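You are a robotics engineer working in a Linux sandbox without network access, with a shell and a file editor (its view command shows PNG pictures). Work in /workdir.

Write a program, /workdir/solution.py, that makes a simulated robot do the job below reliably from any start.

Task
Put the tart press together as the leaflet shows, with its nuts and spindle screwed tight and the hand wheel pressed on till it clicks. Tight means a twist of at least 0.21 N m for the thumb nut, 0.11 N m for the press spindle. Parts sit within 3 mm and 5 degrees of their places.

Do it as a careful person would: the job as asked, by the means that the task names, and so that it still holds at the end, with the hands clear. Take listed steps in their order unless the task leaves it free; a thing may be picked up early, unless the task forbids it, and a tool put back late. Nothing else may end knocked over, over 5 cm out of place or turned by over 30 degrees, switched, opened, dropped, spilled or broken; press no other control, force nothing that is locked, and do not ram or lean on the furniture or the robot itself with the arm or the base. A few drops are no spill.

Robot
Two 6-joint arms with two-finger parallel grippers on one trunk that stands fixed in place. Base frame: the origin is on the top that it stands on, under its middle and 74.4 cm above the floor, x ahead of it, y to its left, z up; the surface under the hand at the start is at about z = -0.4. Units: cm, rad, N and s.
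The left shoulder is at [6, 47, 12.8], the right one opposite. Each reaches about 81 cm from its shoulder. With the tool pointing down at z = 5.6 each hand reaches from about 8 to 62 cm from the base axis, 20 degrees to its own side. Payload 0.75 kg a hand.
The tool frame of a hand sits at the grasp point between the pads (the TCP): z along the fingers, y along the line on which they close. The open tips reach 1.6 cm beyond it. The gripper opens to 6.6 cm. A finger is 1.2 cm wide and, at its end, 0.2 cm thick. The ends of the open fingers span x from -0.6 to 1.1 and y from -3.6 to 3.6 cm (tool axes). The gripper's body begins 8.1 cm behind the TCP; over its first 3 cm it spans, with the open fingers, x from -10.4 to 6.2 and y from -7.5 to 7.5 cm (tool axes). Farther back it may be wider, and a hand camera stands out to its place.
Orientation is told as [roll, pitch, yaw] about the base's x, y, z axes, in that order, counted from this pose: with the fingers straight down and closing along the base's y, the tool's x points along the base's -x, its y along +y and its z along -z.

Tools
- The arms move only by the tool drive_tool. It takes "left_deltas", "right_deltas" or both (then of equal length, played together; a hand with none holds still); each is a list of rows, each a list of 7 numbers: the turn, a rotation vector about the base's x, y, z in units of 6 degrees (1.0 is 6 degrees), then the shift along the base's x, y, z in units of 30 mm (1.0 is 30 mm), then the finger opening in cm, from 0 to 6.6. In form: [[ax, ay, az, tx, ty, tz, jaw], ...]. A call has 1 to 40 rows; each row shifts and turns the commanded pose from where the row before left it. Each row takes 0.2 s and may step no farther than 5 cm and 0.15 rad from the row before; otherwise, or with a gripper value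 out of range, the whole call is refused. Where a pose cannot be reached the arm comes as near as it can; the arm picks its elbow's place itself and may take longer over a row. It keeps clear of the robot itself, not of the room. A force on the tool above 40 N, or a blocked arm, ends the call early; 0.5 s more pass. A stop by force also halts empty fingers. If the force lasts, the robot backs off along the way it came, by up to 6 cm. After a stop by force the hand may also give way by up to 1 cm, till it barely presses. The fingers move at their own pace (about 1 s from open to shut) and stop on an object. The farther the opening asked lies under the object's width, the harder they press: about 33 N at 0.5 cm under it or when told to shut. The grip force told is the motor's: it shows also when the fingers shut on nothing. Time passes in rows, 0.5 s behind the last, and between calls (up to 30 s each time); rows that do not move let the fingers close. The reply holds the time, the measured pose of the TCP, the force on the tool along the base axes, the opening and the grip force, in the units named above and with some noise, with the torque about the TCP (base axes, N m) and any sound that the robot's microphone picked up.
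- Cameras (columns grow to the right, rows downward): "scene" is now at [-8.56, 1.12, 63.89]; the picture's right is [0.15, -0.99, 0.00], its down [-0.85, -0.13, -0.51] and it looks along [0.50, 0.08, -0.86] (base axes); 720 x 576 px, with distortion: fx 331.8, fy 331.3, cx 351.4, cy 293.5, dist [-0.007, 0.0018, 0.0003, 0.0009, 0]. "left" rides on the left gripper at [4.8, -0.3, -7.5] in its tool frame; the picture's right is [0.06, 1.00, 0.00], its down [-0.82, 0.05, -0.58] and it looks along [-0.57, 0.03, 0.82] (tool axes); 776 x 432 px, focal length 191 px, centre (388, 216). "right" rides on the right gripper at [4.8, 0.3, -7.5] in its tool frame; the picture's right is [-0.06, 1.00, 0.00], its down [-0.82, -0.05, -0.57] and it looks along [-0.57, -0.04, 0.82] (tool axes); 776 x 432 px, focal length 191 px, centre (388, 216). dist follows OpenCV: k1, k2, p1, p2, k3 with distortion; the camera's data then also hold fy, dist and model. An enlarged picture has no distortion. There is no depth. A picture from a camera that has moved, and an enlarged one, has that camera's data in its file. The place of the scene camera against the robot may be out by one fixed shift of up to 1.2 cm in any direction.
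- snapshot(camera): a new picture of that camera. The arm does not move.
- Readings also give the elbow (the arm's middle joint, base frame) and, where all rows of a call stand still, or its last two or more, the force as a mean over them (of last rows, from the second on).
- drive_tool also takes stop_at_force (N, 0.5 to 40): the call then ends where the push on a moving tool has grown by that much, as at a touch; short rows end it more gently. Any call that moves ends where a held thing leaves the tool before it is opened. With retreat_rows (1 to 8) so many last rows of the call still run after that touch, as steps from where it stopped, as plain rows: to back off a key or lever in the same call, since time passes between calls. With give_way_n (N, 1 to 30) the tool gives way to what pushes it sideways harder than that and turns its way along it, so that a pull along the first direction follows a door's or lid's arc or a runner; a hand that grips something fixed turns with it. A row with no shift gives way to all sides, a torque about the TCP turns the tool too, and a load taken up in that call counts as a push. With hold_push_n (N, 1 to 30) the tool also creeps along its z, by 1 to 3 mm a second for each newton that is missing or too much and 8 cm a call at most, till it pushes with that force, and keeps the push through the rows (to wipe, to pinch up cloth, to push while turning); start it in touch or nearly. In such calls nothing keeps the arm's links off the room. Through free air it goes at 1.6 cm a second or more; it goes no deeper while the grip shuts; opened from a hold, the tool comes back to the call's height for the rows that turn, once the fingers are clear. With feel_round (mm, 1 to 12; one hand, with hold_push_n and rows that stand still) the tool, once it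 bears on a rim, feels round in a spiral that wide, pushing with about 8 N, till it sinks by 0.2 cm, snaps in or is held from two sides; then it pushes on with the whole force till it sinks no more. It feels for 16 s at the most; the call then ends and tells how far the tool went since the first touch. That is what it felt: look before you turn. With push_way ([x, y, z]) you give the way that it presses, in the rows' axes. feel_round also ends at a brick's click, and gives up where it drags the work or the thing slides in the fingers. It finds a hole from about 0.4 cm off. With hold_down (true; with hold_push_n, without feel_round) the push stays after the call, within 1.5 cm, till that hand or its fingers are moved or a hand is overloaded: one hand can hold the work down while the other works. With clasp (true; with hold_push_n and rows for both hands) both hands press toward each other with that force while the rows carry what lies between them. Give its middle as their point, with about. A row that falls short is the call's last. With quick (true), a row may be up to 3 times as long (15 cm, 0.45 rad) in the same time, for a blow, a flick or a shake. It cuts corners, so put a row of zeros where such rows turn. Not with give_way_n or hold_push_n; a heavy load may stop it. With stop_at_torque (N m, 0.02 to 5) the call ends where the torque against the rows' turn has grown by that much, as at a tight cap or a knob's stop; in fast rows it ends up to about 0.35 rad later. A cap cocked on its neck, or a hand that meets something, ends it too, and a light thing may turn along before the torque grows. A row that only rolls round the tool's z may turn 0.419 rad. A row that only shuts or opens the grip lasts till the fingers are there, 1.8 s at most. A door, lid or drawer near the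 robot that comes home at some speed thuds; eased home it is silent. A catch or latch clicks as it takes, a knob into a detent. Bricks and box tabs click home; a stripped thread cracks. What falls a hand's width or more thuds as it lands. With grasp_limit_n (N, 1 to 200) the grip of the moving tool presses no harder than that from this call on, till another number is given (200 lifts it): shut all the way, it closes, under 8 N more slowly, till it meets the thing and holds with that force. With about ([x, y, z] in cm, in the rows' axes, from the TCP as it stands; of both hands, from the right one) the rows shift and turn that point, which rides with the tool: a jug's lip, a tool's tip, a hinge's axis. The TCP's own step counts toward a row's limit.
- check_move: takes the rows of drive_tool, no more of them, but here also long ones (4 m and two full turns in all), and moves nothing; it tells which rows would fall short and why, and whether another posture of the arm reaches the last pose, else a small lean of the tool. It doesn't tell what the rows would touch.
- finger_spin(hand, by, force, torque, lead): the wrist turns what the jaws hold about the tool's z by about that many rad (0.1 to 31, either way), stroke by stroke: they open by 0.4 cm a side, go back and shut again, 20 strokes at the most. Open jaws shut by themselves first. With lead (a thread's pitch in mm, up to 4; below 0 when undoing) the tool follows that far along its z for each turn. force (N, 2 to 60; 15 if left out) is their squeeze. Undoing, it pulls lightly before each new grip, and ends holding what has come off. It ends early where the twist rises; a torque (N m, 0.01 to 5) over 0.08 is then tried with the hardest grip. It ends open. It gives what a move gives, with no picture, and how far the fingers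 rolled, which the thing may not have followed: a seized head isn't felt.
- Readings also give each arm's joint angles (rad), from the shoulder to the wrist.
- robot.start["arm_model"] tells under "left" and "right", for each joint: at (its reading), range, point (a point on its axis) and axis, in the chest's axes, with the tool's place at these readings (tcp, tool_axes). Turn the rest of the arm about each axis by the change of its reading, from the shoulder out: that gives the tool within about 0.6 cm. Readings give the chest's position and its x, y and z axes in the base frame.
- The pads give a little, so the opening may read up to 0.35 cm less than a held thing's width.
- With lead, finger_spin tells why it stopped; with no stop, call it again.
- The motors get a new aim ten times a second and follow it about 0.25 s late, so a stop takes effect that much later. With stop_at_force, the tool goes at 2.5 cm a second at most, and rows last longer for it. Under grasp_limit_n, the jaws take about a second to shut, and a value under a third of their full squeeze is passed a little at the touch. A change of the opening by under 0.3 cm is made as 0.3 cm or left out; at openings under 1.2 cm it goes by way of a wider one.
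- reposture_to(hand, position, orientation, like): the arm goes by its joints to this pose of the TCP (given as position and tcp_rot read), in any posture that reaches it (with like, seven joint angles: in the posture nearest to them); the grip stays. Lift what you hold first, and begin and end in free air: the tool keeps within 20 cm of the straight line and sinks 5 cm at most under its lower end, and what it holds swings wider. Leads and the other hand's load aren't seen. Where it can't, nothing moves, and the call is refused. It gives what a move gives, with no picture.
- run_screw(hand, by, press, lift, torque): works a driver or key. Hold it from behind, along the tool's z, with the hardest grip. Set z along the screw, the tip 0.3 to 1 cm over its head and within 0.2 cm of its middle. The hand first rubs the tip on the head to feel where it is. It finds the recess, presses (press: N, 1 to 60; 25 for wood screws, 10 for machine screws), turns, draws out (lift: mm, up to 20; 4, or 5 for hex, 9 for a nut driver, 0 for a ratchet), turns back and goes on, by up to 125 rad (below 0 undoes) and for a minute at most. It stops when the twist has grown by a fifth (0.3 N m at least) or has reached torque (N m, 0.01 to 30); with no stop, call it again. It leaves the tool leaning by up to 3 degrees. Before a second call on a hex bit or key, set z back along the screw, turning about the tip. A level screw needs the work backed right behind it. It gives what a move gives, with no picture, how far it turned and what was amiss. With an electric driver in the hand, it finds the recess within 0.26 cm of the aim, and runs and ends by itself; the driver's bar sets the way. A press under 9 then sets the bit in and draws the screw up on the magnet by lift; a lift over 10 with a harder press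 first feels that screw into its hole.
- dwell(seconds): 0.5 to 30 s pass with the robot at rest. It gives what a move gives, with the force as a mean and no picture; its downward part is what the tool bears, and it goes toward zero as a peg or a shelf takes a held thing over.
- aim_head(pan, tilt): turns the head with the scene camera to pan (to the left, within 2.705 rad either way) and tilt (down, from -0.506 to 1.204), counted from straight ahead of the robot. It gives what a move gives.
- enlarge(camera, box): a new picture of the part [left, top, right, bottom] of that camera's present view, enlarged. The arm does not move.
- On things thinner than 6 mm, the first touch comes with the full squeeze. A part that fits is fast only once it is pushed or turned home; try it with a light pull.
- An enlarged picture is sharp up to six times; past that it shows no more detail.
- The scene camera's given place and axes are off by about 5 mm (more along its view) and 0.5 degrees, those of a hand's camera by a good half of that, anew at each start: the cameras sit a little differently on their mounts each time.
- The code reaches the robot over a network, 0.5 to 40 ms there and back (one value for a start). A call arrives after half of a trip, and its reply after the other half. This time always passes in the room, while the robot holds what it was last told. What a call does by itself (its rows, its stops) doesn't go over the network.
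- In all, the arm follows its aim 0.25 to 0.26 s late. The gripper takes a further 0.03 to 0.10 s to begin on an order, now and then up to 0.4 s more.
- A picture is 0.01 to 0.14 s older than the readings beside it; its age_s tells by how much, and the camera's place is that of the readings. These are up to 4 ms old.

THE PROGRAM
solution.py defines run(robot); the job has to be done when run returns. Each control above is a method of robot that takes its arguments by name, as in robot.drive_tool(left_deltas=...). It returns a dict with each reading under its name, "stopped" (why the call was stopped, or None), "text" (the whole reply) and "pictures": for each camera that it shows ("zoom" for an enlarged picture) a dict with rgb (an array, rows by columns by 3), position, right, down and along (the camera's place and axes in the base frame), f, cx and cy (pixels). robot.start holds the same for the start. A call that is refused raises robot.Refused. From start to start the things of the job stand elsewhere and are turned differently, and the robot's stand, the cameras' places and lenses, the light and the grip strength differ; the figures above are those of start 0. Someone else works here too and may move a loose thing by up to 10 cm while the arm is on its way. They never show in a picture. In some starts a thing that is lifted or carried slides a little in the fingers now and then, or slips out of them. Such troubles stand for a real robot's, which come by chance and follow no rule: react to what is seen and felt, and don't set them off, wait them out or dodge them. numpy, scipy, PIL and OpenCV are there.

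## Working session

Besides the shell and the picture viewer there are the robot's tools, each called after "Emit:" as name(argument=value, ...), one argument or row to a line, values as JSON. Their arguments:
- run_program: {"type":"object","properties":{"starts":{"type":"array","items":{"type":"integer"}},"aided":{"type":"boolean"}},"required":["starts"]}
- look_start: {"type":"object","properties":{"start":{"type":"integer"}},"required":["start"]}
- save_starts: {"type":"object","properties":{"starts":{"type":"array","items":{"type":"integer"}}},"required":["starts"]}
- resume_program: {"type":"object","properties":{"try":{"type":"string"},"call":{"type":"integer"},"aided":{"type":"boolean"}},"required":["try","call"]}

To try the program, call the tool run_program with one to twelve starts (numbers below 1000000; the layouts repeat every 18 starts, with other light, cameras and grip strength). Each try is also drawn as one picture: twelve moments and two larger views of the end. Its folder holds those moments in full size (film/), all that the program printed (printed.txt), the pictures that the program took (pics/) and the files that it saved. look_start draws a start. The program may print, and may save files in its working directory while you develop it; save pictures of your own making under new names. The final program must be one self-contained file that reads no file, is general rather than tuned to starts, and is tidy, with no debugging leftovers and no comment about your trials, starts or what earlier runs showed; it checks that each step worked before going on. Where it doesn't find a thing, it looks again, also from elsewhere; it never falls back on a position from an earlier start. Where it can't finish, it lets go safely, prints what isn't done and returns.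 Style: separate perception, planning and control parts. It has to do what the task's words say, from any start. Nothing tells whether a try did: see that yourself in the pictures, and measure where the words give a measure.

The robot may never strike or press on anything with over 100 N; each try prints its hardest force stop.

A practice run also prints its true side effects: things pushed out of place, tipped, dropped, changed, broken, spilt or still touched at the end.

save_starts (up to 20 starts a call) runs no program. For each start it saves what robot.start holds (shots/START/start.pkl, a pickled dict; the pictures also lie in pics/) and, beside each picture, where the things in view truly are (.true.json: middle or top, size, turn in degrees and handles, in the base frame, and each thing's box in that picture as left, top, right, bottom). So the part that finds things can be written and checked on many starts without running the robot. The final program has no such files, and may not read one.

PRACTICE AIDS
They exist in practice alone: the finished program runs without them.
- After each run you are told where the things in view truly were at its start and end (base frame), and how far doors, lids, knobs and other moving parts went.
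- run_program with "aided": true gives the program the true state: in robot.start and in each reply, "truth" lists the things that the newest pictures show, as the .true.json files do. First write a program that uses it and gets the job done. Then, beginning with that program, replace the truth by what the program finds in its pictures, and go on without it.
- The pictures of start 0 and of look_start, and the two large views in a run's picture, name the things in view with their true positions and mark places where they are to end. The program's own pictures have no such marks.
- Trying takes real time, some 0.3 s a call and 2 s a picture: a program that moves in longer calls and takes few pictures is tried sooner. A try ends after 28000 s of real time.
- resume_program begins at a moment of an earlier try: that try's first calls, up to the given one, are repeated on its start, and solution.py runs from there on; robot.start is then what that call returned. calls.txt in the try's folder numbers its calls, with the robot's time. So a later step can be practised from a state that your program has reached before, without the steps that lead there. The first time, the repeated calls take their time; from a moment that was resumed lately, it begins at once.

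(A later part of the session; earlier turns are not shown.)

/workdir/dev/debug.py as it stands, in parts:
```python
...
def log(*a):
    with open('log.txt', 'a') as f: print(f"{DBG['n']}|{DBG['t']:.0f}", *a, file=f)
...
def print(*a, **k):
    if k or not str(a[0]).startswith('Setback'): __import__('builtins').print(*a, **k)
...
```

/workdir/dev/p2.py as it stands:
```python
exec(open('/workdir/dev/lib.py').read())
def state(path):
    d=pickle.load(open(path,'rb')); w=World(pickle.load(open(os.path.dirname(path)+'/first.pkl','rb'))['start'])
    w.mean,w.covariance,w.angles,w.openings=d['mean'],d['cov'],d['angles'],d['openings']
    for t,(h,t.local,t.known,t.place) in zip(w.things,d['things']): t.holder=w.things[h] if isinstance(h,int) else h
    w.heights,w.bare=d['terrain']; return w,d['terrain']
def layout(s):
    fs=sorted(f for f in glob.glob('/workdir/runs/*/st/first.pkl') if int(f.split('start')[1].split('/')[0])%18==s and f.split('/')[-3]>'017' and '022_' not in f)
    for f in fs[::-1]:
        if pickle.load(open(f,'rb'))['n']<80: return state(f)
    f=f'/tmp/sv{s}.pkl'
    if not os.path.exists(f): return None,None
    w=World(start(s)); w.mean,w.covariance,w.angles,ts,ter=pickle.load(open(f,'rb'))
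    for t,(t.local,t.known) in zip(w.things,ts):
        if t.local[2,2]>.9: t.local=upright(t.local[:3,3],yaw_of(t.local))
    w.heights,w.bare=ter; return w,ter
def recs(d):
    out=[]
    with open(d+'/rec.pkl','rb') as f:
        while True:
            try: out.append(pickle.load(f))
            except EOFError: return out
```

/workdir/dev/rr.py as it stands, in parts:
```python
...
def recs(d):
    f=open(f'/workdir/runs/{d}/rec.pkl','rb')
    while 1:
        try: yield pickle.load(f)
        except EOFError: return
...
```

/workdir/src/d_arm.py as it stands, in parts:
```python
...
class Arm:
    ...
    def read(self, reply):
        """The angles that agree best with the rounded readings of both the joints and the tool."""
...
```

```bash
cd /workdir && cat src/k_task.py
```

```text
# ======================================================================
# The job
# ======================================================================

# A step of the leaflet: the part, its places along the base, and the kind of thing that guides it.  Then the heights
# of its foot: when it is home, where it meets its guide, from where it comes straight down, and how far above home
# it ends for the time being, because the hand can go no lower or its thread begins.  Then the force that sends it
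# home, and the twist that makes it tight.
Step = collections.namedtuple("Step", "kind places guide foot entry clear gap push twist", defaults=(0.0, TOUCH, 0.0))
STEPS = (Step("peg", SEATS, "base", 2.2, 2.8, 2.8, push=24),
         Step("die", SEATS, "peg", 2.8, 4.0, 5.4, push=18),
         Step("tin", SEATS, "die", 4.02, 4.6, 5.4, gap=0.45),
         Step("spring", PILLARS, "base", 2.18, SHOULDER_TOP, STUD_TOP, gap=1.0),
         Step("plate", (0,), "base", 9.2, SHOULDER_TOP, STUD_TOP),
         Step("bush", PILLARS, "base", 9.2, SHOULDER_TOP, STUD_TOP, push=24),
         Step("punch", SEATS, "plate", 6.88, 8.9, 10.4),
         Step("bar", (0,), "punch", 11.4, 12.4, 12.4),
         Step("bridge", (0,), "base", SHOULDER_TOP, STUD_TOP, STUD_TOP),
         Step("nut", PILLARS, "base", 15.65, STUD_TOP, STUD_TOP, gap=0.75, twist=0.21),
         Step("spindle", (0,), "bridge", 12.68, 16.45, 16.45, gap=1.09, twist=0.11),
         Step("wheel", (0,), "spindle", 18.5, 19.7, 19.7, push=FIRM_PUSH))
PUSH_FITS = ("peg", "bush", "wheel")
# The tops on which a dropped part may come to lie: their heights, and half their lengths and widths.
LEDGES = {"base": (2.3, (12.5, 5.5)), "plate": (10.4, (11.6, 2.8)), "bridge": (15.65, (11.6, 1.8))}
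# The spindle lies on its side, and is stood in the block so that it can be gripped along its axis.
STAND_UP = Step("spindle", (0,), "block", 0.45, 2.9, 2.9)


class Fitter(Worker):
    """Takes parts and puts them in their places."""

    # ---- taking

    def sees(self, hand, thing, *spreads):
        """Looks closely at a thing, allowing for a narrow spread and then for a wide one, which needs a better match."""
        for spread, clearly in zip(spreads, (0.7, 0.77)):
            before = thing.local
            self.world.loosen(thing, np.multiply(spread, (1, 1, 1, 1, 1, thing.local[2, 2] < 0.9 or not thing.shape.round)))
            middle = carried(self.world.pose(thing), thing.shape.middle)
            if self.look(hand, [thing], 1.6 if thing.shape.bound < 4 else 1.15, middle).get(thing, 0) > clearly:
                return True
            thing.local = before
        return False

    def lose(self, thing, reason):
        self.world.refuted.append((thing.kind, self.world.pose(thing)[:3, 3]))
        self.world.forget(thing)
        self.in_doubt = True
        raise Setback(f"the {thing.kind} {reason}")

    def hover(self, thing, choice, rise=PICK_RISE):
        """Brings the open fingers over a thing and looks at it."""
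        hand, thing.grip = self.hands[choice.hand], choice.grip
        hand.jaw = openings(thing.grip)[1]
        self.travel(hand, self.room(hand).above(choice.tool, rise))
        if not self.sees(hand, thing, (0.15, 0.15, 0, 0, 0, 0.02), (0.5, 0.5, 0.1, 0.02, 0.02, 0.1)):
            self.lose(thing, "isn't where it was")
        return hand

    def inspect(self, thing):
        """Looks at a thing on the press from as near as a hand comes."""
        frame = self.world.pose(thing)
        for height in (2, 6, 10):
            choice = Planner(self.world, thing).reaching(upright(frame[:3, 3] + height * UP, yaw_of(frame)))
            if choice.cost < np.inf:
                return self.hover(thing, choice)
        return self.lose(thing, "is out of reach")

    def reach_for(self, thing, choice, rise=PICK_RISE):
        """Brings the open fingers down round a thing."""
        before = self.world.pose(thing)
        hand = self.hover(thing, choice, rise)
        if self.in_doubt:
            raise Setback(f"something near the {thing.kind} has moved")
        tool = self.world.pose(thing) @ inverse(before) @ choice.tool
        if thing.holder and thing.shape.round:
            tool = pose(tool[:3, 3], choice.tool[:3, :3])
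        above = self.room(hand).above(tool, rise)
        if np.abs(hand.miss(above, UP)[:2]).max() > 0.7:
            self.glide(hand, above)
        if self.descend(hand, tool, UP, 0.0) > 0.3:
            raise Setback(f"the {thing.kind} isn't free to be gripped")
        return hand

    def squeeze(self, hand, thing, force):
        hand.set_jaw(0.0, force)
        if not -0.6 < hand.opening - thing.grip.width < 0.25:
            raise Setback(f"the {thing.kind} was missed by the fingers")

    def grip(self, thing, choice):
        hand, world = self.reach_for(thing, choice), self.world
        hand.relax(0.5)
        self.squeeze(hand, thing, thing.grip.force)
        held = inverse(hand.tool) @ world.pose(thing)
        held[1, 3] -= carried(held, UP * thing.grip.height)[1]
        thing.suspect = thing.holder is world.base
        world.put(thing, hand.name, hand.tool @ held, (0.06, 0.04, 0.05, 0.02, 0.02, 0.02))
        return hand

    def take(self, thing, choice):
        hand = self.grip(thing, choice)
        self.glide(hand, self.room(hand).above(hand.tool, PICK_RISE))
        self.check_hold(hand)

    def check_hold(self, hand):
        """Finds how the held thing sits in the fingers."""
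        thing = hand.load
        if not (self.sees(hand, thing, (0.06, 0.02, 0.08, 0.01, 0.03, 0.01), (0.4, 0.03, 0.4, 0.03, 0.25, 0.03))
                or thing.suspect):
            thing.suspect = True
            raise Setback(f"the {thing.kind} can't be made out in the fingers")

    # ---- putting down

    def tool_for(self, hand, frame):
        """The pose of the tool that puts what it holds at a pose, with the least turn."""
        thing = hand.load
        now = self.world.pose(thing)
        if thing.shape.round:
            frame = pose(frame[:3, 3], turn_between(now[:3, 2], frame[:3, 2]) @ now[:3, :3])
        elif frame[:3, 0] @ now[:3, 0] < 0:
            frame = frame @ upright((0, 0, 0), np.pi)
        return frame @ inverse(thing.local)

    def bring_over(self, hand, goal):
        """Carries the held thing to where it can come straight down on a goal."""
        thing = hand.load
        for _ in range(3):
            held, choice = thing.local, Planner(self.world, thing).hovering(goal)
            if choice.cost == np.inf:
                raise Setback(f"the {thing.kind} can't be put down as it is held")
            self.travel(hand, choice.tool)
            self.check_hold(hand)
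            if np.abs(carried(held, thing.shape.skin) - carried(thing.local, thing.shape.skin)).max() < 0.4:
                return

    def insert(self, hand, step, x):
        """Lines the held thing up just above the height at which it meets its guide, and lowers it."""
        thing, entry = hand.load, step.entry - step.foot
        lowest = step.gap if step.gap and not step.twist else step.gap - 0.6
        for attempt in range(3):
            self.descend(hand, self.tool_for(hand, self.goal(step, x).pose), thing.local[:3, 3], entry + 0.9)
            self.check_hold(hand)
            tool, foot = self.tool_for(hand, self.goal(step, x).pose), thing.local[:3, 3]
            if np.abs(hand.miss(tool, foot) * (4, 4, 0, 40, 40, 50)).max() > 1:
                self.glide(hand, raised(tool, entry + 1.6))
                self.glide(hand, raised(tool, entry + 1.0))
            if step.kind == "tin":
                lowest = max(step.clear + 0.2 - tip_height(tool, hand.opening), 0.1)
            self.descend(hand, tool, foot, max(entry, lowest))
            height = self.descend(hand, tool, foot, lowest, 0.0, TOUCH + 5 * attempt)
            if step.push > TOUCH and height < entry - 0.1:
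                height = self.descend(hand, tool, foot, lowest, 0.0, step.push)
            self.world.loosen(self.holder(step), (0.08, 0.08, 0, 0, 0, 0.008))
            if height - max(step.gap, lowest) < np.clip(step.clear - step.foot - step.gap - 0.25, 0.15, 0.6):
                return
            self.glide(hand, raised(hand.tool, entry + 1.6 - height), free=False)
        thing.suspect = True
        raise Setback(f"the {thing.kind} doesn't go home")

    def withdraw(self, hand, thing):
        """Takes the hand off a thing, and looks where that rests."""
        hand.relax()
        hand.set_jaw(openings(thing.grip)[1])
        self.glide(hand, raised(hand.tool, PICK_RISE))
        near = (0.08, 0.08, 0.2, 0.025, 0.025, 0.02) if thing.holder else (0.2, 0.2, 0.01, 0.003, 0.003, 0.04)
        if not self.sees(hand, thing, near, np.multiply(near, (5, 5, 4, 10, 10, 4))):
            self.lose(thing, "isn't where it was put")

    def rise(self, hand, step):
        """Lifts the hand and what it holds straight off the press."""
        lowest = self.world.pose(hand.load)[:3, 3] if hand.load else carried(hand.tool, UP)
        if within(np.abs(carried(inverse(self.world.pose(self.world.base)), lowest)), (0, 0), (13, 5)):
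            self.glide(hand, raised(hand.tool, max(step.clear + 2 - lowest[2], 0)))

    def release(self, hand, holder, frame):
        thing = hand.load
        thing.suspect = False
        self.world.put(thing, holder, self.tool_for(hand, frame) @ thing.local, np.zeros(6))
        self.withdraw(hand, thing)

    def press(self, thing, step, x):
        """Presses a push fit home with the fingertips."""
        grip, home = GRIPS[thing.kind], self.goal(step, x).pose
        top = raised(home, thing.shape.height - grip.height + grip.depth + TIP_PADDING)
        choice = Planner(self.world, thing).reaching(top)
        if choice.cost == np.inf:
            raise Setback(f"no hand can press the {thing.kind}")
        hand = self.hands[choice.hand]
        hand.jaw = 1.0 if thing.kind == "peg" else 2.2
        self.travel(hand, raised(choice.tool, PICK_RISE - 0.7))
        self.look(hand)
        tool = self.goal(step, x).pose @ inverse(home) @ choice.tool
        self.descend(hand, tool, UP, thing.local[2, 3] - step.foot + 0.3)
        self.descend(hand, tool, UP, -0.7, 0.0, FIRM_PUSH + 2)
        felt = tip_height(hand.tool, hand.opening) - thing.shape.height - step.foot
        self.world.put(thing, self.world.base, raised(self.goal(step, x).pose, max(felt, 0)), np.zeros(6))
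        self.glide(hand, raised(hand.tool, 1.0), free=False)
        self.withdraw(hand, thing)
        if felt < -0.5:
            raise Setback(f"the fingertips went past the {thing.kind}")

    def put_down(self, hand, stop):
        self.bring_over(hand, stop)
        if self.in_doubt:
            raise Setback("something on the table has moved")
        self.descend(hand, self.tool_for(hand, stop.pose), hand.load.local[:3, 3], 0.6)
        self.descend(hand, self.tool_for(hand, stop.pose), hand.load.local[:3, 3], -0.8, 0.0)
        self.release(hand, None, stop.pose)

    # ---- screwing

    def steady(self, hand, thing, step, rise=0.0):
        """Brings the open fingertips to a height over their hold on a part, which is deeper till the part is seated."""
        for gain in [0.9] + [0.5] * 7:
            lean = angle_between(-hand.tool[:3, 2], UP)
            height = thing.grip.height + 0.15 + lean - np.clip(thing.local[2, 3] - step.foot, 0, lean + 0.05) + rise
            pad = carried(hand.tool, UP * (FINGER_SECTIONS[0, 0] - thing.grip.depth))
            miss = self.world.pose(thing)[:3, 3] + UP * height - pad
            if np.abs(miss).max() < 0.16 + 0.25 * rise:
                return
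            hand.bend(np.clip(gain * miss, -0.7, 0.7))

    def regrip(self, hand, thing, step, roll, force):
        """Lets go of a part on its thread, turns the last joint to an angle, and grips the part again."""
        hand.set_jaw(openings(thing.grip)[1])
        hand.settle()
        self.steady(hand, thing, step, 0.45)
        hand.roll(roll)
        self.world.loosen(self.world.base, (0.03, 0.03, 0, 0, 0, 0.003))
        if not self.sees(hand, thing, (0, 0, 0.15, 0, 0, 0), (0.05, 0.05, 0.4, 0.03, 0.03, 0)):
            self.lose(thing, "has left its thread")
        self.steady(hand, thing, step)
        self.squeeze(hand, thing, force)

    def tighten(self, hand, thing, step):
        """Turns a seated part on with a firm grip.  Tells whether it bore its twist on top of the wrist's friction."""
        self.regrip(hand, thing, step, -0.5, HARDEST)
        felt = [0.0, 0.0]
        while hand.aim[5] < 0.7 and np.mean(felt[-2:]) < 1.5 * step.twist + 0.1:
            hand.roll(hand.aim[5] + (0.07 if len(felt) > 4 and np.mean(felt[-2:]) < 0.09 else 0.03))
            felt.append(hand.twist)
        return np.convolve(felt[-6:], (0.5, 0.5)).max() > step.twist + 0.12

    def stroke(self, hand, thing, step):
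        """Turns a part on with a grip so light that it slips once the part is seated.  Tells whether it is."""
        first, last = self.room(hand, [thing]).rolls(hand.angles, openings(thing.grip)[1])
        near = thing.local[2, 3] < step.foot + 0.38
        self.regrip(hand, thing, step, first, 12 if near else 8)
        gripped = hand.tool
        if thing.local[2, 3] > step.foot + step.gap - 0.2:
            hand.bend(-0.15 * UP)
        for angle in np.linspace(first, last, 7 if near else 2)[1:]:
            hand.roll(angle)
            if hand.twist > 0.13 or np.linalg.norm(hand.miss(gripped, UP)[:3] / (0.27, 0.27, 0.5)) > 1:
                return near
        return thing.local[2, 3] < step.foot + 0.03

    def screw(self, thing, step):
        """Runs a part down its thread and tightens it."""
        hand = self.reach_for(thing, Planner(self.world, thing).spinning(self.world.pose(thing)), SPIN_RISE)
        for count in range(1, 31):
            if (self.stroke(hand, thing, step) or count % 12 == 0) and self.tighten(hand, thing, step):
                hand.set_jaw(openings(thing.grip)[1])
                self.glide(hand, raised(hand.tool, SPIN_RISE))
                return
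        raise Setback(f"the {thing.kind} turns without end")

    # ---- the leaflet's steps

    def holder(self, step):
        return self.world.block if step is STAND_UP else self.world.base

    def goal(self, step, x):
        """Where a part belongs, given where its guides truly are."""
        offsets = [thing.local[:2, 3] - (thing.place, 0) for thing in self.world.of_kind(step.guide)
                   if thing.place is not None and abs(thing.place - x) < 4]
        place = np.r_[np.mean(offsets or [(0, 0)], 0) + (x, 0), step.foot]
        return Goal(self.world.pose(self.holder(step)) @ pose(place), step.clear - step.foot + 2.0, step.gap,
                    1.25 if step is STAND_UP else 0.45)

    def fit(self, hand, step, x):
        self.bring_over(hand, self.goal(step, x))
        self.insert(hand, step, x)
        self.release(hand, self.holder(step), raised(self.goal(step, x).pose, step.gap * bool(step.twist)))
        self.rise(hand, step)

    def is_seated(self, thing, step, x):
        turn = 0.0 if thing.shape.round else wrapped(yaw_of(thing.local), np.pi)
        return (thing.holder is self.world.base and np.abs(thing.local[:3, 3] - (x, 0, step.foot)).max() < 0.3
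                and max(angle_between(thing.local[:3, 2], UP), abs(turn)) < np.radians(5))

    def finish(self, thing, step, x):
        """Screws or presses home a part that is on its guide, and checks that it sits in its place."""
        def unclicked():
            return step.kind == "wheel" and not any(hand.clicks for hand in self.hands.values())

        if step.twist:
            self.screw(thing, step)
        elif step.kind in ("peg", "bush") or unclicked():
            self.press(thing, step, x)
        if self.is_seated(thing, step, x) and not unclicked():
            thing.place = x

    def take_stock(self, step, x):
        """Looks again for all things; for a missing part of this step also at its place, in the block and on the press."""
        world = self.world
        missing = [thing for thing in world.of_kind(step.kind) if not thing.known]
        self.survey()
        self.in_doubt = False
        for thing in missing:
            for guide in [step] + [STAND_UP] * (step.kind == "spindle"):
                heights = np.linspace(guide.foot, guide.entry, 1 + int(guide.entry - guide.foot))
                leans = (0, 0.3, 0.6) if thing.shape.round and len(heights) < 5 else (0,)
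                rests = [pose(UP * (height + lean), rotation((lean, 0, 0))) for height in heights for lean in leans]
                self.rummage(thing, self.holder(guide), x, (2, 2), rests)
            for kind, (height, span) in LEDGES.items():
                if kind == "base" or world.of_kind(kind)[0].place is not None:
                    self.rummage(thing, world.base, 0, span, [raised(rest, height) for rest in thing.shape.rests])
        self.search(toppled=True)

    def part_for(self, step, x):
        """The part that is in hand, or else the free one nearest to a place."""
        if self.in_doubt:
            self.take_stock(step, x)
        world, place = self.world, self.goal(step, x).pose[:3, 3]
        things = [thing for thing in world.of_kind(step.kind) if thing.known and thing.place is None]
        if not things or not world.base.known:
            self.in_doubt = True
            raise Setback(f"no {step.kind if world.base.known else 'base'} is to be seen")
        return min(things, key=lambda thing: (thing.holder not in HANDS, flat_distance(world.pose(thing)[:3, 3], place)))

    def move(self, thing, step, x):
        """Takes a part to its place, or to a stop on the way there."""
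        if step.kind == "spindle" and abs(thing.local[2, 2]) < 0.87:
            step = STAND_UP
        planner, goal = Planner(self.world, thing), self.goal(step, x)
        if thing.holder not in HANDS:
            choice = planner.first_grasp(self.world.pose(thing), goal)
            if choice.cost == np.inf:
                self.lose(thing, "offers no grasp")
            self.take(thing, choice)
        hand = self.hands[thing.holder]
        self.rise(hand, step)
        stop = planner.next_stop(goal)
        if stop is goal:
            self.fit(hand, step, x)
        else:
            thing.stopovers += 1
            self.put_down(hand, stop)

    def advance(self, step, x):
        """Does the next thing that brings a part toward a place."""
        def on_guide():
            return (thing.holder is self.world.base and flat_distance(thing.local[:3, 3], (x, 0)) < 0.3
                    and thing.local[2, 3] < step.entry + 0.1 and thing.local[2, 2] > 0.985)

        thing = self.part_for(step, x)
        if thing.holder is self.world.base and not (on_guide() and self.world.doubt(thing, thing.holder).max() < 0.25):
            self.inspect(thing)
        if not on_guide() or not (step.twist or step.kind in PUSH_FITS or self.is_seated(thing, step, x)):
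            self.move(thing, step, x)
        if on_guide():
            self.finish(thing, step, x)
        if thing.holder is self.world.base and thing.place is None:
            raise Setback(f"the {thing.kind} doesn't sit in its place")

    def recover(self, step):
        """Frees the hands after a setback."""
        for hand in self.hands.values():
            if hand.load:
                hand.call("dwell", seconds=1.5)
                if hand.opening < 0.5 * hand.load.grip.width:
                    self.world.forget(hand.load)
                    self.in_doubt = True
            if not hand.load and hand.jaw == 0:
                hand.relax()
                hand.set_jaw(min(hand.opening + 1.3, 6.6))
            if hand.tool[2, 3] < STUD_TOP + 5:
                self.glide(hand, raised(hand.tool, 2.0))
            self.rise(hand, step)

    def is_done(self, step, x):
        return any(thing.place == x for thing in self.world.of_kind(step.kind))

    def accomplish(self, step, x):
        self.world.mishaps.clear()
        self.world.refuted.clear()
        for hand in self.hands.values():
            hand.clicks = 0
        for _ in range(14):
            if self.is_done(step, x):
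                return
            try:
                self.advance(step, x)
            except (Setback, self.robot.Refused) as setback:
                print(f"Setback: {setback}.")
                self.world.mishaps.append(self.last_goal)
                with contextlib.suppress(Setback, self.robot.Refused):
                    self.recover(step)

    def assemble(self):
        for step in STEPS:
            for x in step.places:
                self.accomplish(step, x)
                if not self.is_done(step, x):
                    return

    def stand_back(self):
        """Puts down whatever is still held and takes the hands clear."""
        for hand in sorted(self.hands.values(), key=lambda hand: not hand.load) * 2:
            with contextlib.suppress(Setback, self.robot.Refused):
                if hand.load:
                    self.put_down(hand, Planner(self.world, hand.load).any_stop())
                self.park(hand)


def run(robot):
    fitter = Fitter(robot)
    fitter.get_ready()
    fitter.assemble()
    fitter.stand_back()
    undone = [step.kind for step in STEPS for x in step.places if not fitter.is_done(step, x)]
    print("Not fitted: " + ", ".join(undone) + "." if undone else "The press is put together.")
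```

```bash
cd /workdir && cat dev/debug.py && cat sb.sh && cat dev/sp.py && cat dev/pf.py
```

```text
# ---- development hooks
import pickle, time, traceback, os, sys
np.set_printoptions(suppress=True, linewidth=200, precision=2)
DBG = dict(n=0, t0=time.time(), t=0, pic=0)
def log(*a):
    with open('log.txt', 'a') as f: print(f"{DBG['n']}|{DBG['t']:.0f}", *a, file=f)
class Spy:
    def __init__(s, r): s.r = r; s.start = r.start; s.Refused = r.Refused
    def __getattr__(s, name):
        def f(**k):
            DBG['n'] += 1; r = getattr(s.r, name)(**k); DBG['t'] = r.get('time_s', DBG['t'])
            odd = {a: b for a, b in r.items() if not a.startswith(('left', 'right', 'chest', 'head', 'time', 'text', 'pictures', 'truth', 'stopped', 'stops so'))}
            if r.get('stopped') or odd and name not in ('enlarge', 'snapshot') or 'sound' in r['text'] or 'hear' in r['text']:
                log('!', name, {a: b for a, b in k.items() if 'deltas' not in a}, r.get('stopped'), odd, r['text'].split('time_s')[0][:400])
            if 'truth' in r: DBG['truth'] = r['truth']
            return r
        return f
def draw(w, pic, met):
    im = pic.rgb.copy(); back = inverse(w.camera(pic))
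    cv2.drawContours(im, cv2.findContours(pic.covered, cv2.RETR_LIST, cv2.CHAIN_APPROX_SIMPLE)[0], -1, (0, 160, 255), 1)
    for t in w.known():
        e = w.shown_edges(pic, t.shape, w.pose(t), t)[0]
        if not len(e): continue
        px = pic.pixels(carried(back @ w.pose(t), e[:, :3]))
        for p, k in zip(px, e[:, 9]): cv2.circle(im, tuple(np.rint(p * 8).astype(int)), 5, (255, 0, 255) if k == 1 else (0, 255, 255), -1, cv2.LINE_AA, 3)
        if t in met:
            for c, k in (((0, 0, 0), 3), ((255, 255, 255), 1)): cv2.putText(im, f'{t.kind} {met[t]:.2f}', (int(px[:, 0].min()), max(12, int(px[:, 1].min()) - 3)), 0, .42, c, k)
    os.makedirs('ov', exist_ok=True); cv2.imwrite(f"ov/{DBG['n']:04d}.jpg", im[..., ::-1])
def wrap(cls, name, before=None, after=None):
    old = getattr(cls, name)
    def new(self, *a, **k):
        c = before(self, *a, **k) if before else None
        r = old(self, *a, **k)
        if after: after(self, r, c, *a, **k)
        return r
    setattr(cls, name, new)
U = np.array([10, 10, 10, 57.3, 57.3, 57.3])
def f1(v): return '[' + ' '.join(f'{x:.1f}' for x in v) + ']'
def told(T): return f1(np.r_[T[:3, 3] * 10, np.degrees(np.arcsin(T[:2, 2])), np.degrees(yaw_of(T))])
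wrap(Worker, 'picture', after=lambda s, r, c, *a, **k: DBG.update(last=r))
def after_look(s, r, c, hand, focus=(), *a, **k):
    draw(s.world, DBG['last'], r); w = s.world
    log('  look', 'tool', f1(twist_between(c[0], hand.tool) * U), f"base {r.get(w.base, 0):.2f}", f1((twist_between(c[1], w.pose(w.base)) * U)[[0, 1, 5]]), *[f"{t.kind} {r.get(t, 0):.2f} {f1(twist_between(p, t.local) * U)}" for t, p in zip(focus, c[2])])
wrap(Worker, 'look', lambda s, hand, focus=(), *a, **k: (hand.tool, s.world.pose(s.world.base), [t.local for t in focus]), after_look)
def after_detect(s, r, c, view, *a, **k):
    pic = view.picture
    draw(s.world, pic, {}); log('detect', pic.camera, 'missing', [t.kind for t in s.world.things if not t.known], 'new', *[f'{t.kind}{f1(s.world.pose(t)[:2, 3])}{t.score:.2f}' for t in s.world.known() if t not in c])
wrap(Worker, 'detect', lambda s, *a, **k: s.world.known(), after_detect)
wrap(Worker, 'calibrate', after=lambda s, r, c, h: log('calibrated', h.name, np.degrees(s.world.mean[s.world.slots['offsets', h.name]]), s.world.mean[s.world.slots['mount', h.name]] * U, s.world.doubt(h.name) * U))
wrap(Worker, 'descend', lambda s, *a: DBG['n'], lambda s, r, c, h, t, p, z, *a: log('  desc', DBG['n'] - c, f'to {z:.2f} got {r:.2f}', f1((h.miss(t, p) * U)[[0, 1, 3, 4, 5]]), f1(h.reply[h.name + '_ft_force'])))
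wrap(Fitter, 'grip', lambda s, t, c, *a: log('take', t.kind, c.hand, f'cost {c.cost:.1f}', told(c.tool), f1(s.room(s.hands[c.hand]).solve(c.tool))), lambda s, r, c, t, *a: log('  took', f'{r.opening:.2f}', r.reply[r.name + '_grip_force']))
wrap(Fitter, 'release', lambda s, h, *a: h.load, lambda s, r, c, *a: log('put', c.kind, c.holder and 'on ' + getattr(c.holder, 'kind', 'hand'), told(c.local)))
def rec(s, r, c, control, **k):
    with open('rec.pkl', 'ab') as f: pickle.dump(dict(n=DBG['n'], hand=s.name, control=control, by=sys._getframe(3).f_code.co_name, aim=s.aim.copy(), q=s.angles.copy(), tool=s.tool, load=s.load and s.load.kind, r={a: b for a, b in r.items() if a not in ('pictures', 'truth')}, k=k), f)
wrap(Hand, 'call', after=rec)
wrap(World, 'forget', lambda s, t: log('FORGET', t.kind, told(s.pose(t))))
_si = Setback.__init__
def _sinit(s, *a): _si(s, *a); log('SETBACK', *a)
Setback.__init__ = _sinit
def save(s, *a, **k):
    w = s.world; ix = lambda h: w.things.index(h) if isinstance(h, Thing) else h
    os.makedirs('st', exist_ok=True); log('STEP', *[getattr(x, 'kind', x) for x in a])
    pickle.dump(dict(n=DBG['n'], start=s.robot.start if not os.path.exists('st/first.pkl') else None, mean=w.mean, cov=w.covariance, angles=w.angles, openings=w.openings, things=[(ix(t.holder), t.local, t.known, t.place) for t in w.things], terrain=(w.heights, w.bare), hands={n: (h.aim, h.jaw) for n, h in s.hands.items()}, done=getattr(s, 'done', None)), open(f"st/{DBG['n']}.pkl", 'wb'))
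    if not os.path.exists('st/first.pkl'): os.link(f"st/{DBG['n']}.pkl", 'st/first.pkl')
def restore(robot, path):
    d = pickle.load(open(path, 'rb')); robot.start = pickle.load(open(os.path.dirname(path) + '/first.pkl', 'rb'))['start']; s = Fitter(robot); w = s.world
    w.mean, w.covariance, w.angles, w.openings, (w.heights, w.bare), DBG['n'] = d['mean'], d['cov'], d['angles'], d['openings'], d['terrain'], d['n']
    if d['done'] is not None: s.done = d['done']
    for t, (h, t.local, t.known, t.place) in zip(w.things, d['things']): t.holder = w.things[h] if isinstance(h, int) else h
    for n, h in s.hands.items(): h.aim, h.jaw = d['hands'][n]
    return s
wrap(Fitter, 'accomplish', lambda s, st, x: s.is_done(st, x) or save(s, st, x))
wrap(Fitter, 'recover', after=lambda s, *a: save(s, 'recovered'))
wrap(Fitter, 'tighten', lambda s, *a: DBG['n'], lambda s, r, c, h, t, *a: log('tighten', r, DBG['n'] - c, h.twist, told(t.local), f'lean {np.degrees(angle_between(-h.tool[:3, 2], UP)):.0f}', f1(h.angles)))
wrap(Worker, 'rummage', lambda s, t, *a: t.score, lambda s, r, c, t, *a: t.score > c and log('RUMMAGED', t.kind, told(t.local), t.score))
wrap(Fitter, 'steady', lambda s, *a: DBG['n'], lambda s, r, c, *a: DBG['n'] - c > 1 and log('  steady', DBG['n'] - c))
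wrap(Fitter, 'press', after=lambda s, r, c, t, *a: log('pressed', told(t.local)))
def print(*a, **k):
    if k or not str(a[0]).startswith('Setback'): __import__('builtins').print(*a, **k)
wrap(Fitter, 'assemble', after=lambda s, *a: save(s))
_run = run
def run(robot):
    try:
        if RESUME: (globals().get('experiment') or Fitter.assemble)(restore(Spy(robot), RESUME))
        else: _run(Spy(robot))
    except Exception: log(traceback.format_exc()[-900:]); print('EXC')
    log('END real', round(time.time() - DBG['t0']), 'cpu', round(time.process_time()), 'MB', __import__('resource').getrusage(0).ru_maxrss // 1000)
#!/bin/bash
# sb.sh RUN : setbacks of all starts of a run, repeated ones counted
for d in /workdir/runs/$1_start*; do echo "== ${d##*/} $(tail -1 $d/printed.txt | cut -c1-40) $(tail -1 $d/log.txt)"
grep -E 'SETBACK|RUMMAGED|FORGET|Traceback|Error' $d/log.txt | sed 's/SETBACK //; s/ in row [0-9]* ([a-z]* hand)//; s/ (the readings.*//; s/; the commanded.*//; s/the force on the tool passed its limit//' | cut -c1-110 | awk '{k=$0; sub(/^[0-9|]* /,"",k); if(!(k in n)){o[++m]=k; f[k]=$1} n[k]++} END{for(i=1;i<=m;i++) print "  " f[o[i]], o[i], (n[o[i]]>1?"x" n[o[i]]:"")}'; done
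# in-hand corrections against how the insertion went: python dev/sp.py KIND RUNS
exec(open('/workdir/dev/p2.py').read())
import re
K=sys.argv[1]; out=[]
for d in sorted(sum([glob.glob('/workdir/runs/'+a+'*') for a in sys.argv[2:]],[])):
    L=open(d+'/log.txt').read().split('\n'); R={r['n']:r for r in recs(d)}; on=False
    for l in L:
        if ' take '+K in l: on=True; tot=np.zeros(6); descs=0
        elif on and ('SETB' in l or ' put ' in l): on=False
        elif on and 'look' in l and K in l:
            n=int(l.split('|')[0]); r=R[max(k for k in R if k<=n)]
            if r['load']:
                v=np.array([float(x) for x in l.split(K)[1].split('[')[1].split(']')[0].split()]); T=r['tool'][:3,:3]
                tot+=np.r_[T.T@v[:3],T.T@v[3:]]
        elif on and 'desc' in l and ('to 1.00' in l if K=='spring' else 'to -0.60' in l):
            n=int(l.split('|')[0]); k=int(l.split()[2]); r=R[n]; T=r['tool'][:3,:3]; m=[float(x) for x in l.split('[')[1].split(']')[0].split()]
            ms=T.T@np.r_[m[:2],0]
            out.append((tot[0],f"{d[-11:].replace('_start','/')} r{r['q'][2]:.1f} foot {tot[0]:+.1f} {tot[1]:+.1f} {tot[2]:+.1f} tilt {tot[4]:+.1f} n{k} got {l.split('got')[1].split()[0]} miss {ms[0]:+.1f} {ms[1]:+.1f}")); on=False
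for _,o in sorted(out): print(o)
# final pushes of presses: python dev/pf.py RUNGLOB
exec(open('/workdir/dev/p2.py').read())
import re
for d in sorted(sum([glob.glob('/workdir/runs/'+a+'*') for a in sys.argv[1:]],[])):
    L=open(d+'/log.txt').read().split('\n'); o=[]
    for i,l in enumerate(L):
        if 'STEP' in l and 'recov' not in l: k=(l.split()+['-'])[2]
        if 'desc' in l: last=l
        if 'pressed' in l:
            F=[float(v) for v in last.split('[')[-1][:-1].split()]; z=float(l.split('[')[1].split()[2])
            o.append(f"{k[0]} {z-dict(peg=22,bush=92,wheel=185)[k]:+.1f} F{F[2]:.0f}/{np.hypot(*F[:2]):.0f}")
    print(d[-2:],' | '.join(o))
```

```bash
cd /workdir && python dev/pf.py 039 042 && cat dev/rr.py dev/p2.py && grep -h '!' runs/042_start6[0-2]/log.txt | cut -c1-260 | head -20
```

```text
37 p +0.6 F34/7 | p +0.7 F34/3
41 p +0.5 F36/4 | p +0.2 F38/2 | b -0.2 F21/7 | b +0.4 F36/1
42 p +0.4 F37/2 | p +1.1 F38/7 | b +1.2 F16/5 | b +0.2 F35/3
43 p +0.5 F35/1 | p +0.5 F34/2 | b +1.1 F17/8 | b +0.0 F34/4
44 p +0.8 F35/4 | p +0.5 F36/2 | b +0.3 F36/0 | b +1.2 F29/3
47 p +0.5 F33/1 | p +0.9 F38/6 | b +0.3 F22/0 | b +0.4 F35/1
49 p +0.5 F34/4 | p +0.4 F5/2 | b +0.3 F35/2 | b +0.0 F35/2
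50 p +0.8 F36/13 | p +0.9 F3/2 | b +0.1 F34/1 | b +0.1 F39/3
51 p +0.5 F34/11 | p +0.9 F35/5 | b +0.0 F38/4 | b +0.1 F35/4 | w +0.8 F24/11 | w +0.3 F23/12
53 p +0.8 F37/6 | p +0.8 F35/9 | b -0.5 F22/5 | b -0.2 F37/4
56 p -0.3 F2/8 | p +0.8 F35/15 | b -0.4 F34/8 | b +0.3 F36/17
58 p +0.7 F4/1 | p +0.8 F36/11 | b +0.2 F6/8 | b +0.1 F4/3
60 p +0.3 F5/2 | p +0.7 F7/7 | b +0.4 F9/14 | b -0.2 F35/14
61 p +0.5 F3/3 | p +0.5 F-3/12 | b +0.3 F35/19 | b -0.3 F36/16
62 p +0.6 F35/6 | p +0.4 F34/13 | b +0.1 F8/6 | b +0.2 F6/5
63 p +0.9 F5/9 | p +0.2 F35/11 | b -0.2 F3/0 | b +0.1 F-3/11
64 p +0.9 F6/10 | p +1.1 F6/9 | b +0.3 F38/4 | b -0.1 F-0/3
65 p +0.7 F8/18 | p +1.3 F35/12 | b +0.1 F37/11 | b +0.5 F-4/9
69 p +1.1 F6/8 | p +1.8 F6/9 | b +0.3 F35/18 | b -0.2 F3/1
71 p +0.8 F7/5 | p +0.9 F2/1 | b -0.3 F2/2 | b +0.1 F6/2
import sys,pickle,numpy as np
np.set_printoptions(suppress=True,precision=2,linewidth=200)
def recs(d):
    f=open(f'/workdir/runs/{d}/rec.pkl','rb')
    while 1:
        try: yield pickle.load(f)
        except EOFError: return
if __name__=='__main__':
  for r in recs(sys.argv[1]):
    if int(sys.argv[2])<=r['n']<=int(sys.argv[3]):
        h=r['hand']; q=r['r']
        print(r['n'],f"{q['time_s']:.1f}",h[0],r['by'][:9],r['tool'][:3,3],'q',r['q'],'F',np.round(q[h+'_ft_force']).astype(int),'T',q[h+'_wrist_torque'][2],'w',q[h+'_grip_width'],q[h+'_grip_force'],q.get('stopped') or '',q.get('heard') or '')
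exec(open('/workdir/dev/lib.py').read())
def state(path):
    d=pickle.load(open(path,'rb')); w=World(pickle.load(open(os.path.dirname(path)+'/first.pkl','rb'))['start'])
    w.mean,w.covariance,w.angles,w.openings=d['mean'],d['cov'],d['angles'],d['openings']
    for t,(h,t.local,t.known,t.place) in zip(w.things,d['things']): t.holder=w.things[h] if isinstance(h,int) else h
    w.heights,w.bare=d['terrain']; return w,d['terrain']
def layout(s):
    fs=sorted(f for f in glob.glob('/workdir/runs/*/st/first.pkl') if int(f.split('start')[1].split('/')[0])%18==s and f.split('/')[-3]>'017' and '022_' not in f)
    for f in fs[::-1]:
        if pickle.load(open(f,'rb'))['n']<80: return state(f)
    f=f'/tmp/sv{s}.pkl'
    if not os.path.exists(f): return None,None
    w=World(start(s)); w.mean,w.covariance,w.angles,ts,ter=pickle.load(open(f,'rb'))
    for t,(t.local,t.known) in zip(w.things,ts):
        if t.local[2,2]>.9: t.local=upright(t.local[:3,3],yaw_of(t.local))
    w.heights,w.bare=ter; return w,ter
def recs(d):
    out=[]
    with open(d+'/rec.pkl','rb') as f:
        while True:
            try: out.append(pickle.load(f))
            except EOFError: return out
82|114 ! drive_tool {} stopped in row 2 (left hand): the force on the tool passed its limit at 40 N (the readings are from after the stop); the commanded pose is now the measured one {} 
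137|177 ! drive_tool {} stopped in row 2 (left hand): the force on the tool passed its limit at 40 N (the readings are from after the stop); the commanded pose is now the measured one {} 
514|654 ! drive_tool {} stopped in row 2 (right hand): the force on the tool passed its limit at 40 N (the readings are from after the stop); the commanded pose is now the measured one {} 
1343|1705 ! drive_tool {} None {'heard': 'snap'} 
110|167 ! drive_tool {} stopped in row 2 (left hand): the force on the tool passed its limit at 44 N (the readings are from after the stop); the commanded pose is now the measured one {} 
165|229 ! drive_tool {} stopped in row 2 (left hand): the force on the tool passed its limit at 40 N (the readings are from after the stop); the commanded pose is now the measured one {} 
1537|2070 ! drive_tool {} None {'heard': 'snap'} 
518|668 ! drive_tool {} stopped in row 2 (left hand): the force on the tool passed its limit at 40 N (the readings are from after the stop); the commanded pose is now the measured one {} 
583|739 ! drive_tool {} stopped in row 2 (left hand): the force on the tool passed its limit at 40 N (the readings are from after the stop); the commanded pose is now the measured one {} 
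1300|1654 ! drive_tool {} None {'heard': 'snap'} 
```

```bash
cd /workdir/dev && cat > pp.py <<'E'
# radial/vertical force sequences in presses: python dev/pp.py RUN_startS
import sys; from rr import *
for d in sys.argv[1:]:
    R=list(recs(d)); L=open(f'/workdir/runs/{d}/log.txt').read().split('\n'); N={r['n']:r for r in R}
    for l in L:
        if 'STEP' in l and 'recov' not in l: k=(l.split()+['-'])[2]
        if 'desc' in l: last=l
        if 'pressed' in l or ' put wheel' in l:
            n=int(last.split('|')[0]); c=int(last.split()[2]); o=[]
            for m in range(n-c+1,n+1):
                r=N[m]; F=np.array(r['r'][r['hand']+'_ft_force']); a=r['q'][0]
                if F[2]>8 or r['r'].get('stopped'): o.append(f"{r['by'][0]}{F[2]:.0f}/{F[0]*np.cos(a)+F[1]*np.sin(a):.0f}"+('!' if r['r'].get('stopped') else ''))
            print(d[-2:],k,f"q3 {r['q'][2]:.1f}",' '.join(o))
E
python pp.py 042_start60 042_start61 042_start63 042_start64 042_start71 039_start41 039_start42 039_start43 039_start47
```

```text
60 peg q3 1.0 n10/-8 n13/-5 b19/-6 b25/4 b31/7 b27/-16 b30/-18 b5/2!
60 peg q3 1.4 n13/3 b13/-7 b15/-16 b20/-10 b22/-15 b25/-18 b27/-21 b31/-21 b7/7!
60 bush q3 1.1 n10/14 n11/11 n12/11 b13/4 b12/-9 b11/-19 b17/-16 b17/-26 b20/-29 b26/-27 b9/14!
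60 bush q3 1.5 n18/8 b19/4 b20/-2 b23/-2 b23/-10 b24/-18 b26/-19 b29/-24 b35/-14
60 wheel q3 1.3 n14/9
60 wheel q3 1.2 n14/17 b16/14 b9/-3 n20/13 b15/-1 b18/2
61 peg q3 1.2 n13/7 b12/-9 b18/-6 b19/-14 b21/-19 b24/-20 b27/-24 b31/-25 b3/3!
61 peg q3 1.4 n15/10 b12/-4 b14/-10 b22/-7 b27/-1 b25/-18 b30/-15 b-3/-12!
61 bush q3 1.1 n13/13 b9/-6 n16/6 b17/2 b24/4 b25/-3 b26/-7 b22/-24 b26/-28 b35/-19
61 bush q3 1.3 n15/9 b12/-4 b17/-2 b16/-16 b19/-12 b22/-14 b23/-22 b28/-19 b32/-16 b36/-16
61 wheel q3 1.5 n17/11
61 wheel q3 1.3 n15/16 b9/2 n15/6 b21/8 b19/3
63 peg q3 1.0 n15/11 b16/6 b15/-15 b18/-20 b25/-6 b28/-13 b5/9!
63 peg q3 1.2 n9/6 n15/11 b16/1 b16/-9 b20/-9 b23/-13 b27/-9 b33/-9 b35/-11
63 bush q3 1.1 n9/19 n10/16 n12/16 n13/15 b10/-5 n18/13 b16/-2 b14/-17 b20/-9 b23/-14 b30/-9 b32/-11 b33/-15 b3/0!
63 bush q3 1.3 n15/8 b17/3 b20/5 b22/5 b24/-5 b25/-10 b27/-12 b29/-16 b30/-22 b-3/-11!
63 wheel q3 1.4 n9/2 n13/2
63 wheel q3 1.0 n16/18 b11/3 n19/16 b19/11
64 peg q3 1.1 n16/11 b11/-5 b15/-14 b19/-17 b24/-10 b24/-28 b32/-17 b6/10!
64 peg q3 1.3 n17/8 b21/2 b23/3 b21/-12 b25/-10 b25/-18 b31/-20 b6/9!
64 bush q3 1.2 n9/19 n9/14 n11/16 n13/12 b16/8 b16/1 b10/-19 n14/-13 b16/-16 b31/1 n34/2 b38/4
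64 bush q3 1.4 n11/5 n19/11 b18/4 b18/1 b23/-1 b20/-11 n25/-6 b28/-13 b-0/-3!
64 wheel q3 1.4 n10/0 n17/8
64 wheel q3 1.0 n15/23 b17/20 n14/10 b18/10 b25/11
71 peg q3 1.4 n14/3 b20/4 b24/2 b20/-14 b24/-15 b27/-19 b30/-22 b7/5!
71 peg q3 1.7 n12/3 b19/2 b20/3 b22/-5 b24/-4 b27/-12 b29/-15 b31/-21 b2/0!
71 bush q3 1.0 n8/18 n10/17 n11/17 n12/15 n14/14 n14/4 b15/-6 b24/5 b23/-3 b22/-19 b22/-26 b26/-23 b33/-14 b2/-2!
71 bush q3 1.7 n9/2 n18/6 b12/-8 b18/-4 b16/-13 b23/-9 b24/-11 b28/-12 b30/-17 b32/-21 b6/2!
71 wheel q3 1.4 n11/3 n14/4
71 wheel q3 1.2 n19/9 b12/-6 b15/-7 b13/-15 b21/-7
41 peg q3 1.0 n9/7 n16/17 n18/14 n20/13 n22/10 n25/8 n25/6 n28/6 n28/5 n31/5 n33/4 n36/4
41 peg q3 1.4 n14/10 n19/8 n22/5 n25/3 n27/2 n29/1 n30/-5 n33/-4 n38/-2
41 bush q3 1.1 n10/16 n11/14 n12/13 n14/13 n15/11 n18/10 n20/8 n21/7
41 bush q3 1.5 n13/5 n19/7 n22/5 n24/5 n26/4 n28/3 n30/2 n34/1 n36/0
42 peg q3 1.1 n16/14 n17/11 n17/10 n21/9 n21/1 n23/3 n27/1 n29/1 n29/-3 n34/-1 n34/-1 n37/-2
42 peg q3 1.4 n14/2 n20/3 n20/-3 n24/-1 n28/-1 n32/-5 n33/-3 n34/-6 n38/-7
42 bush q3 1.1 n8/15 n10/13 n11/11 n13/10 n14/9 n16/6 n16/4
42 bush q3 1.5 n8/4 n18/6 n20/3 n24/0 n26/-1 n26/-1 n29/-1 n31/-2 n35/-3
43 peg q3 1.3 n10/5 n15/9 n18/9 n21/7 n22/7 n24/5 n27/3 n29/2 n31/2 n32/-1 n35/-1
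43 peg q3 1.4 n14/9 n14/4 n19/7 n22/3 n24/3 n29/1 n30/0 n32/-1 n34/-1
43 bush q3 1.2 n10/18 n10/16 n12/14 n13/15 n15/14 n17/11 n17/8
43 bush q3 1.3 n9/6 n18/7 n16/0 n21/8 n23/6 n26/4 n28/4 n30/4 n30/4 n32/5 n34/4
43 wheel q3 1.5 n11/3
43 wheel q3 1.3 n19/11 n21/10 n22/11 n22/9 n22/6
47 peg q3 0.9 n12/16 n15/15 n16/14 n18/10 n20/9 n22/7 n24/3 n26/2 n28/2 n30/2 n33/1
47 peg q3 1.1 n13/7 n14/-4 n16/1 n18/3 n19/-5 n24/-0 n28/-2 n30/-4 n33/-5 n34/-4 n38/-6
47 bush q3 1.1 n11/13 n13/12 n13/9 n14/6 n18/7 n20/5 n22/5 n22/-0
47 bush q3 1.2 n10/4 n16/11 n19/6 n18/7 n21/6 n22/5 n25/3 n29/2 n30/1 n33/1 n35/-1
47 wheel q3 1.5 n14/1
47 wheel q3 1.2 n14/16 n15/16 n17/15 n17/12 n19/11 n21/11 n21/11
```

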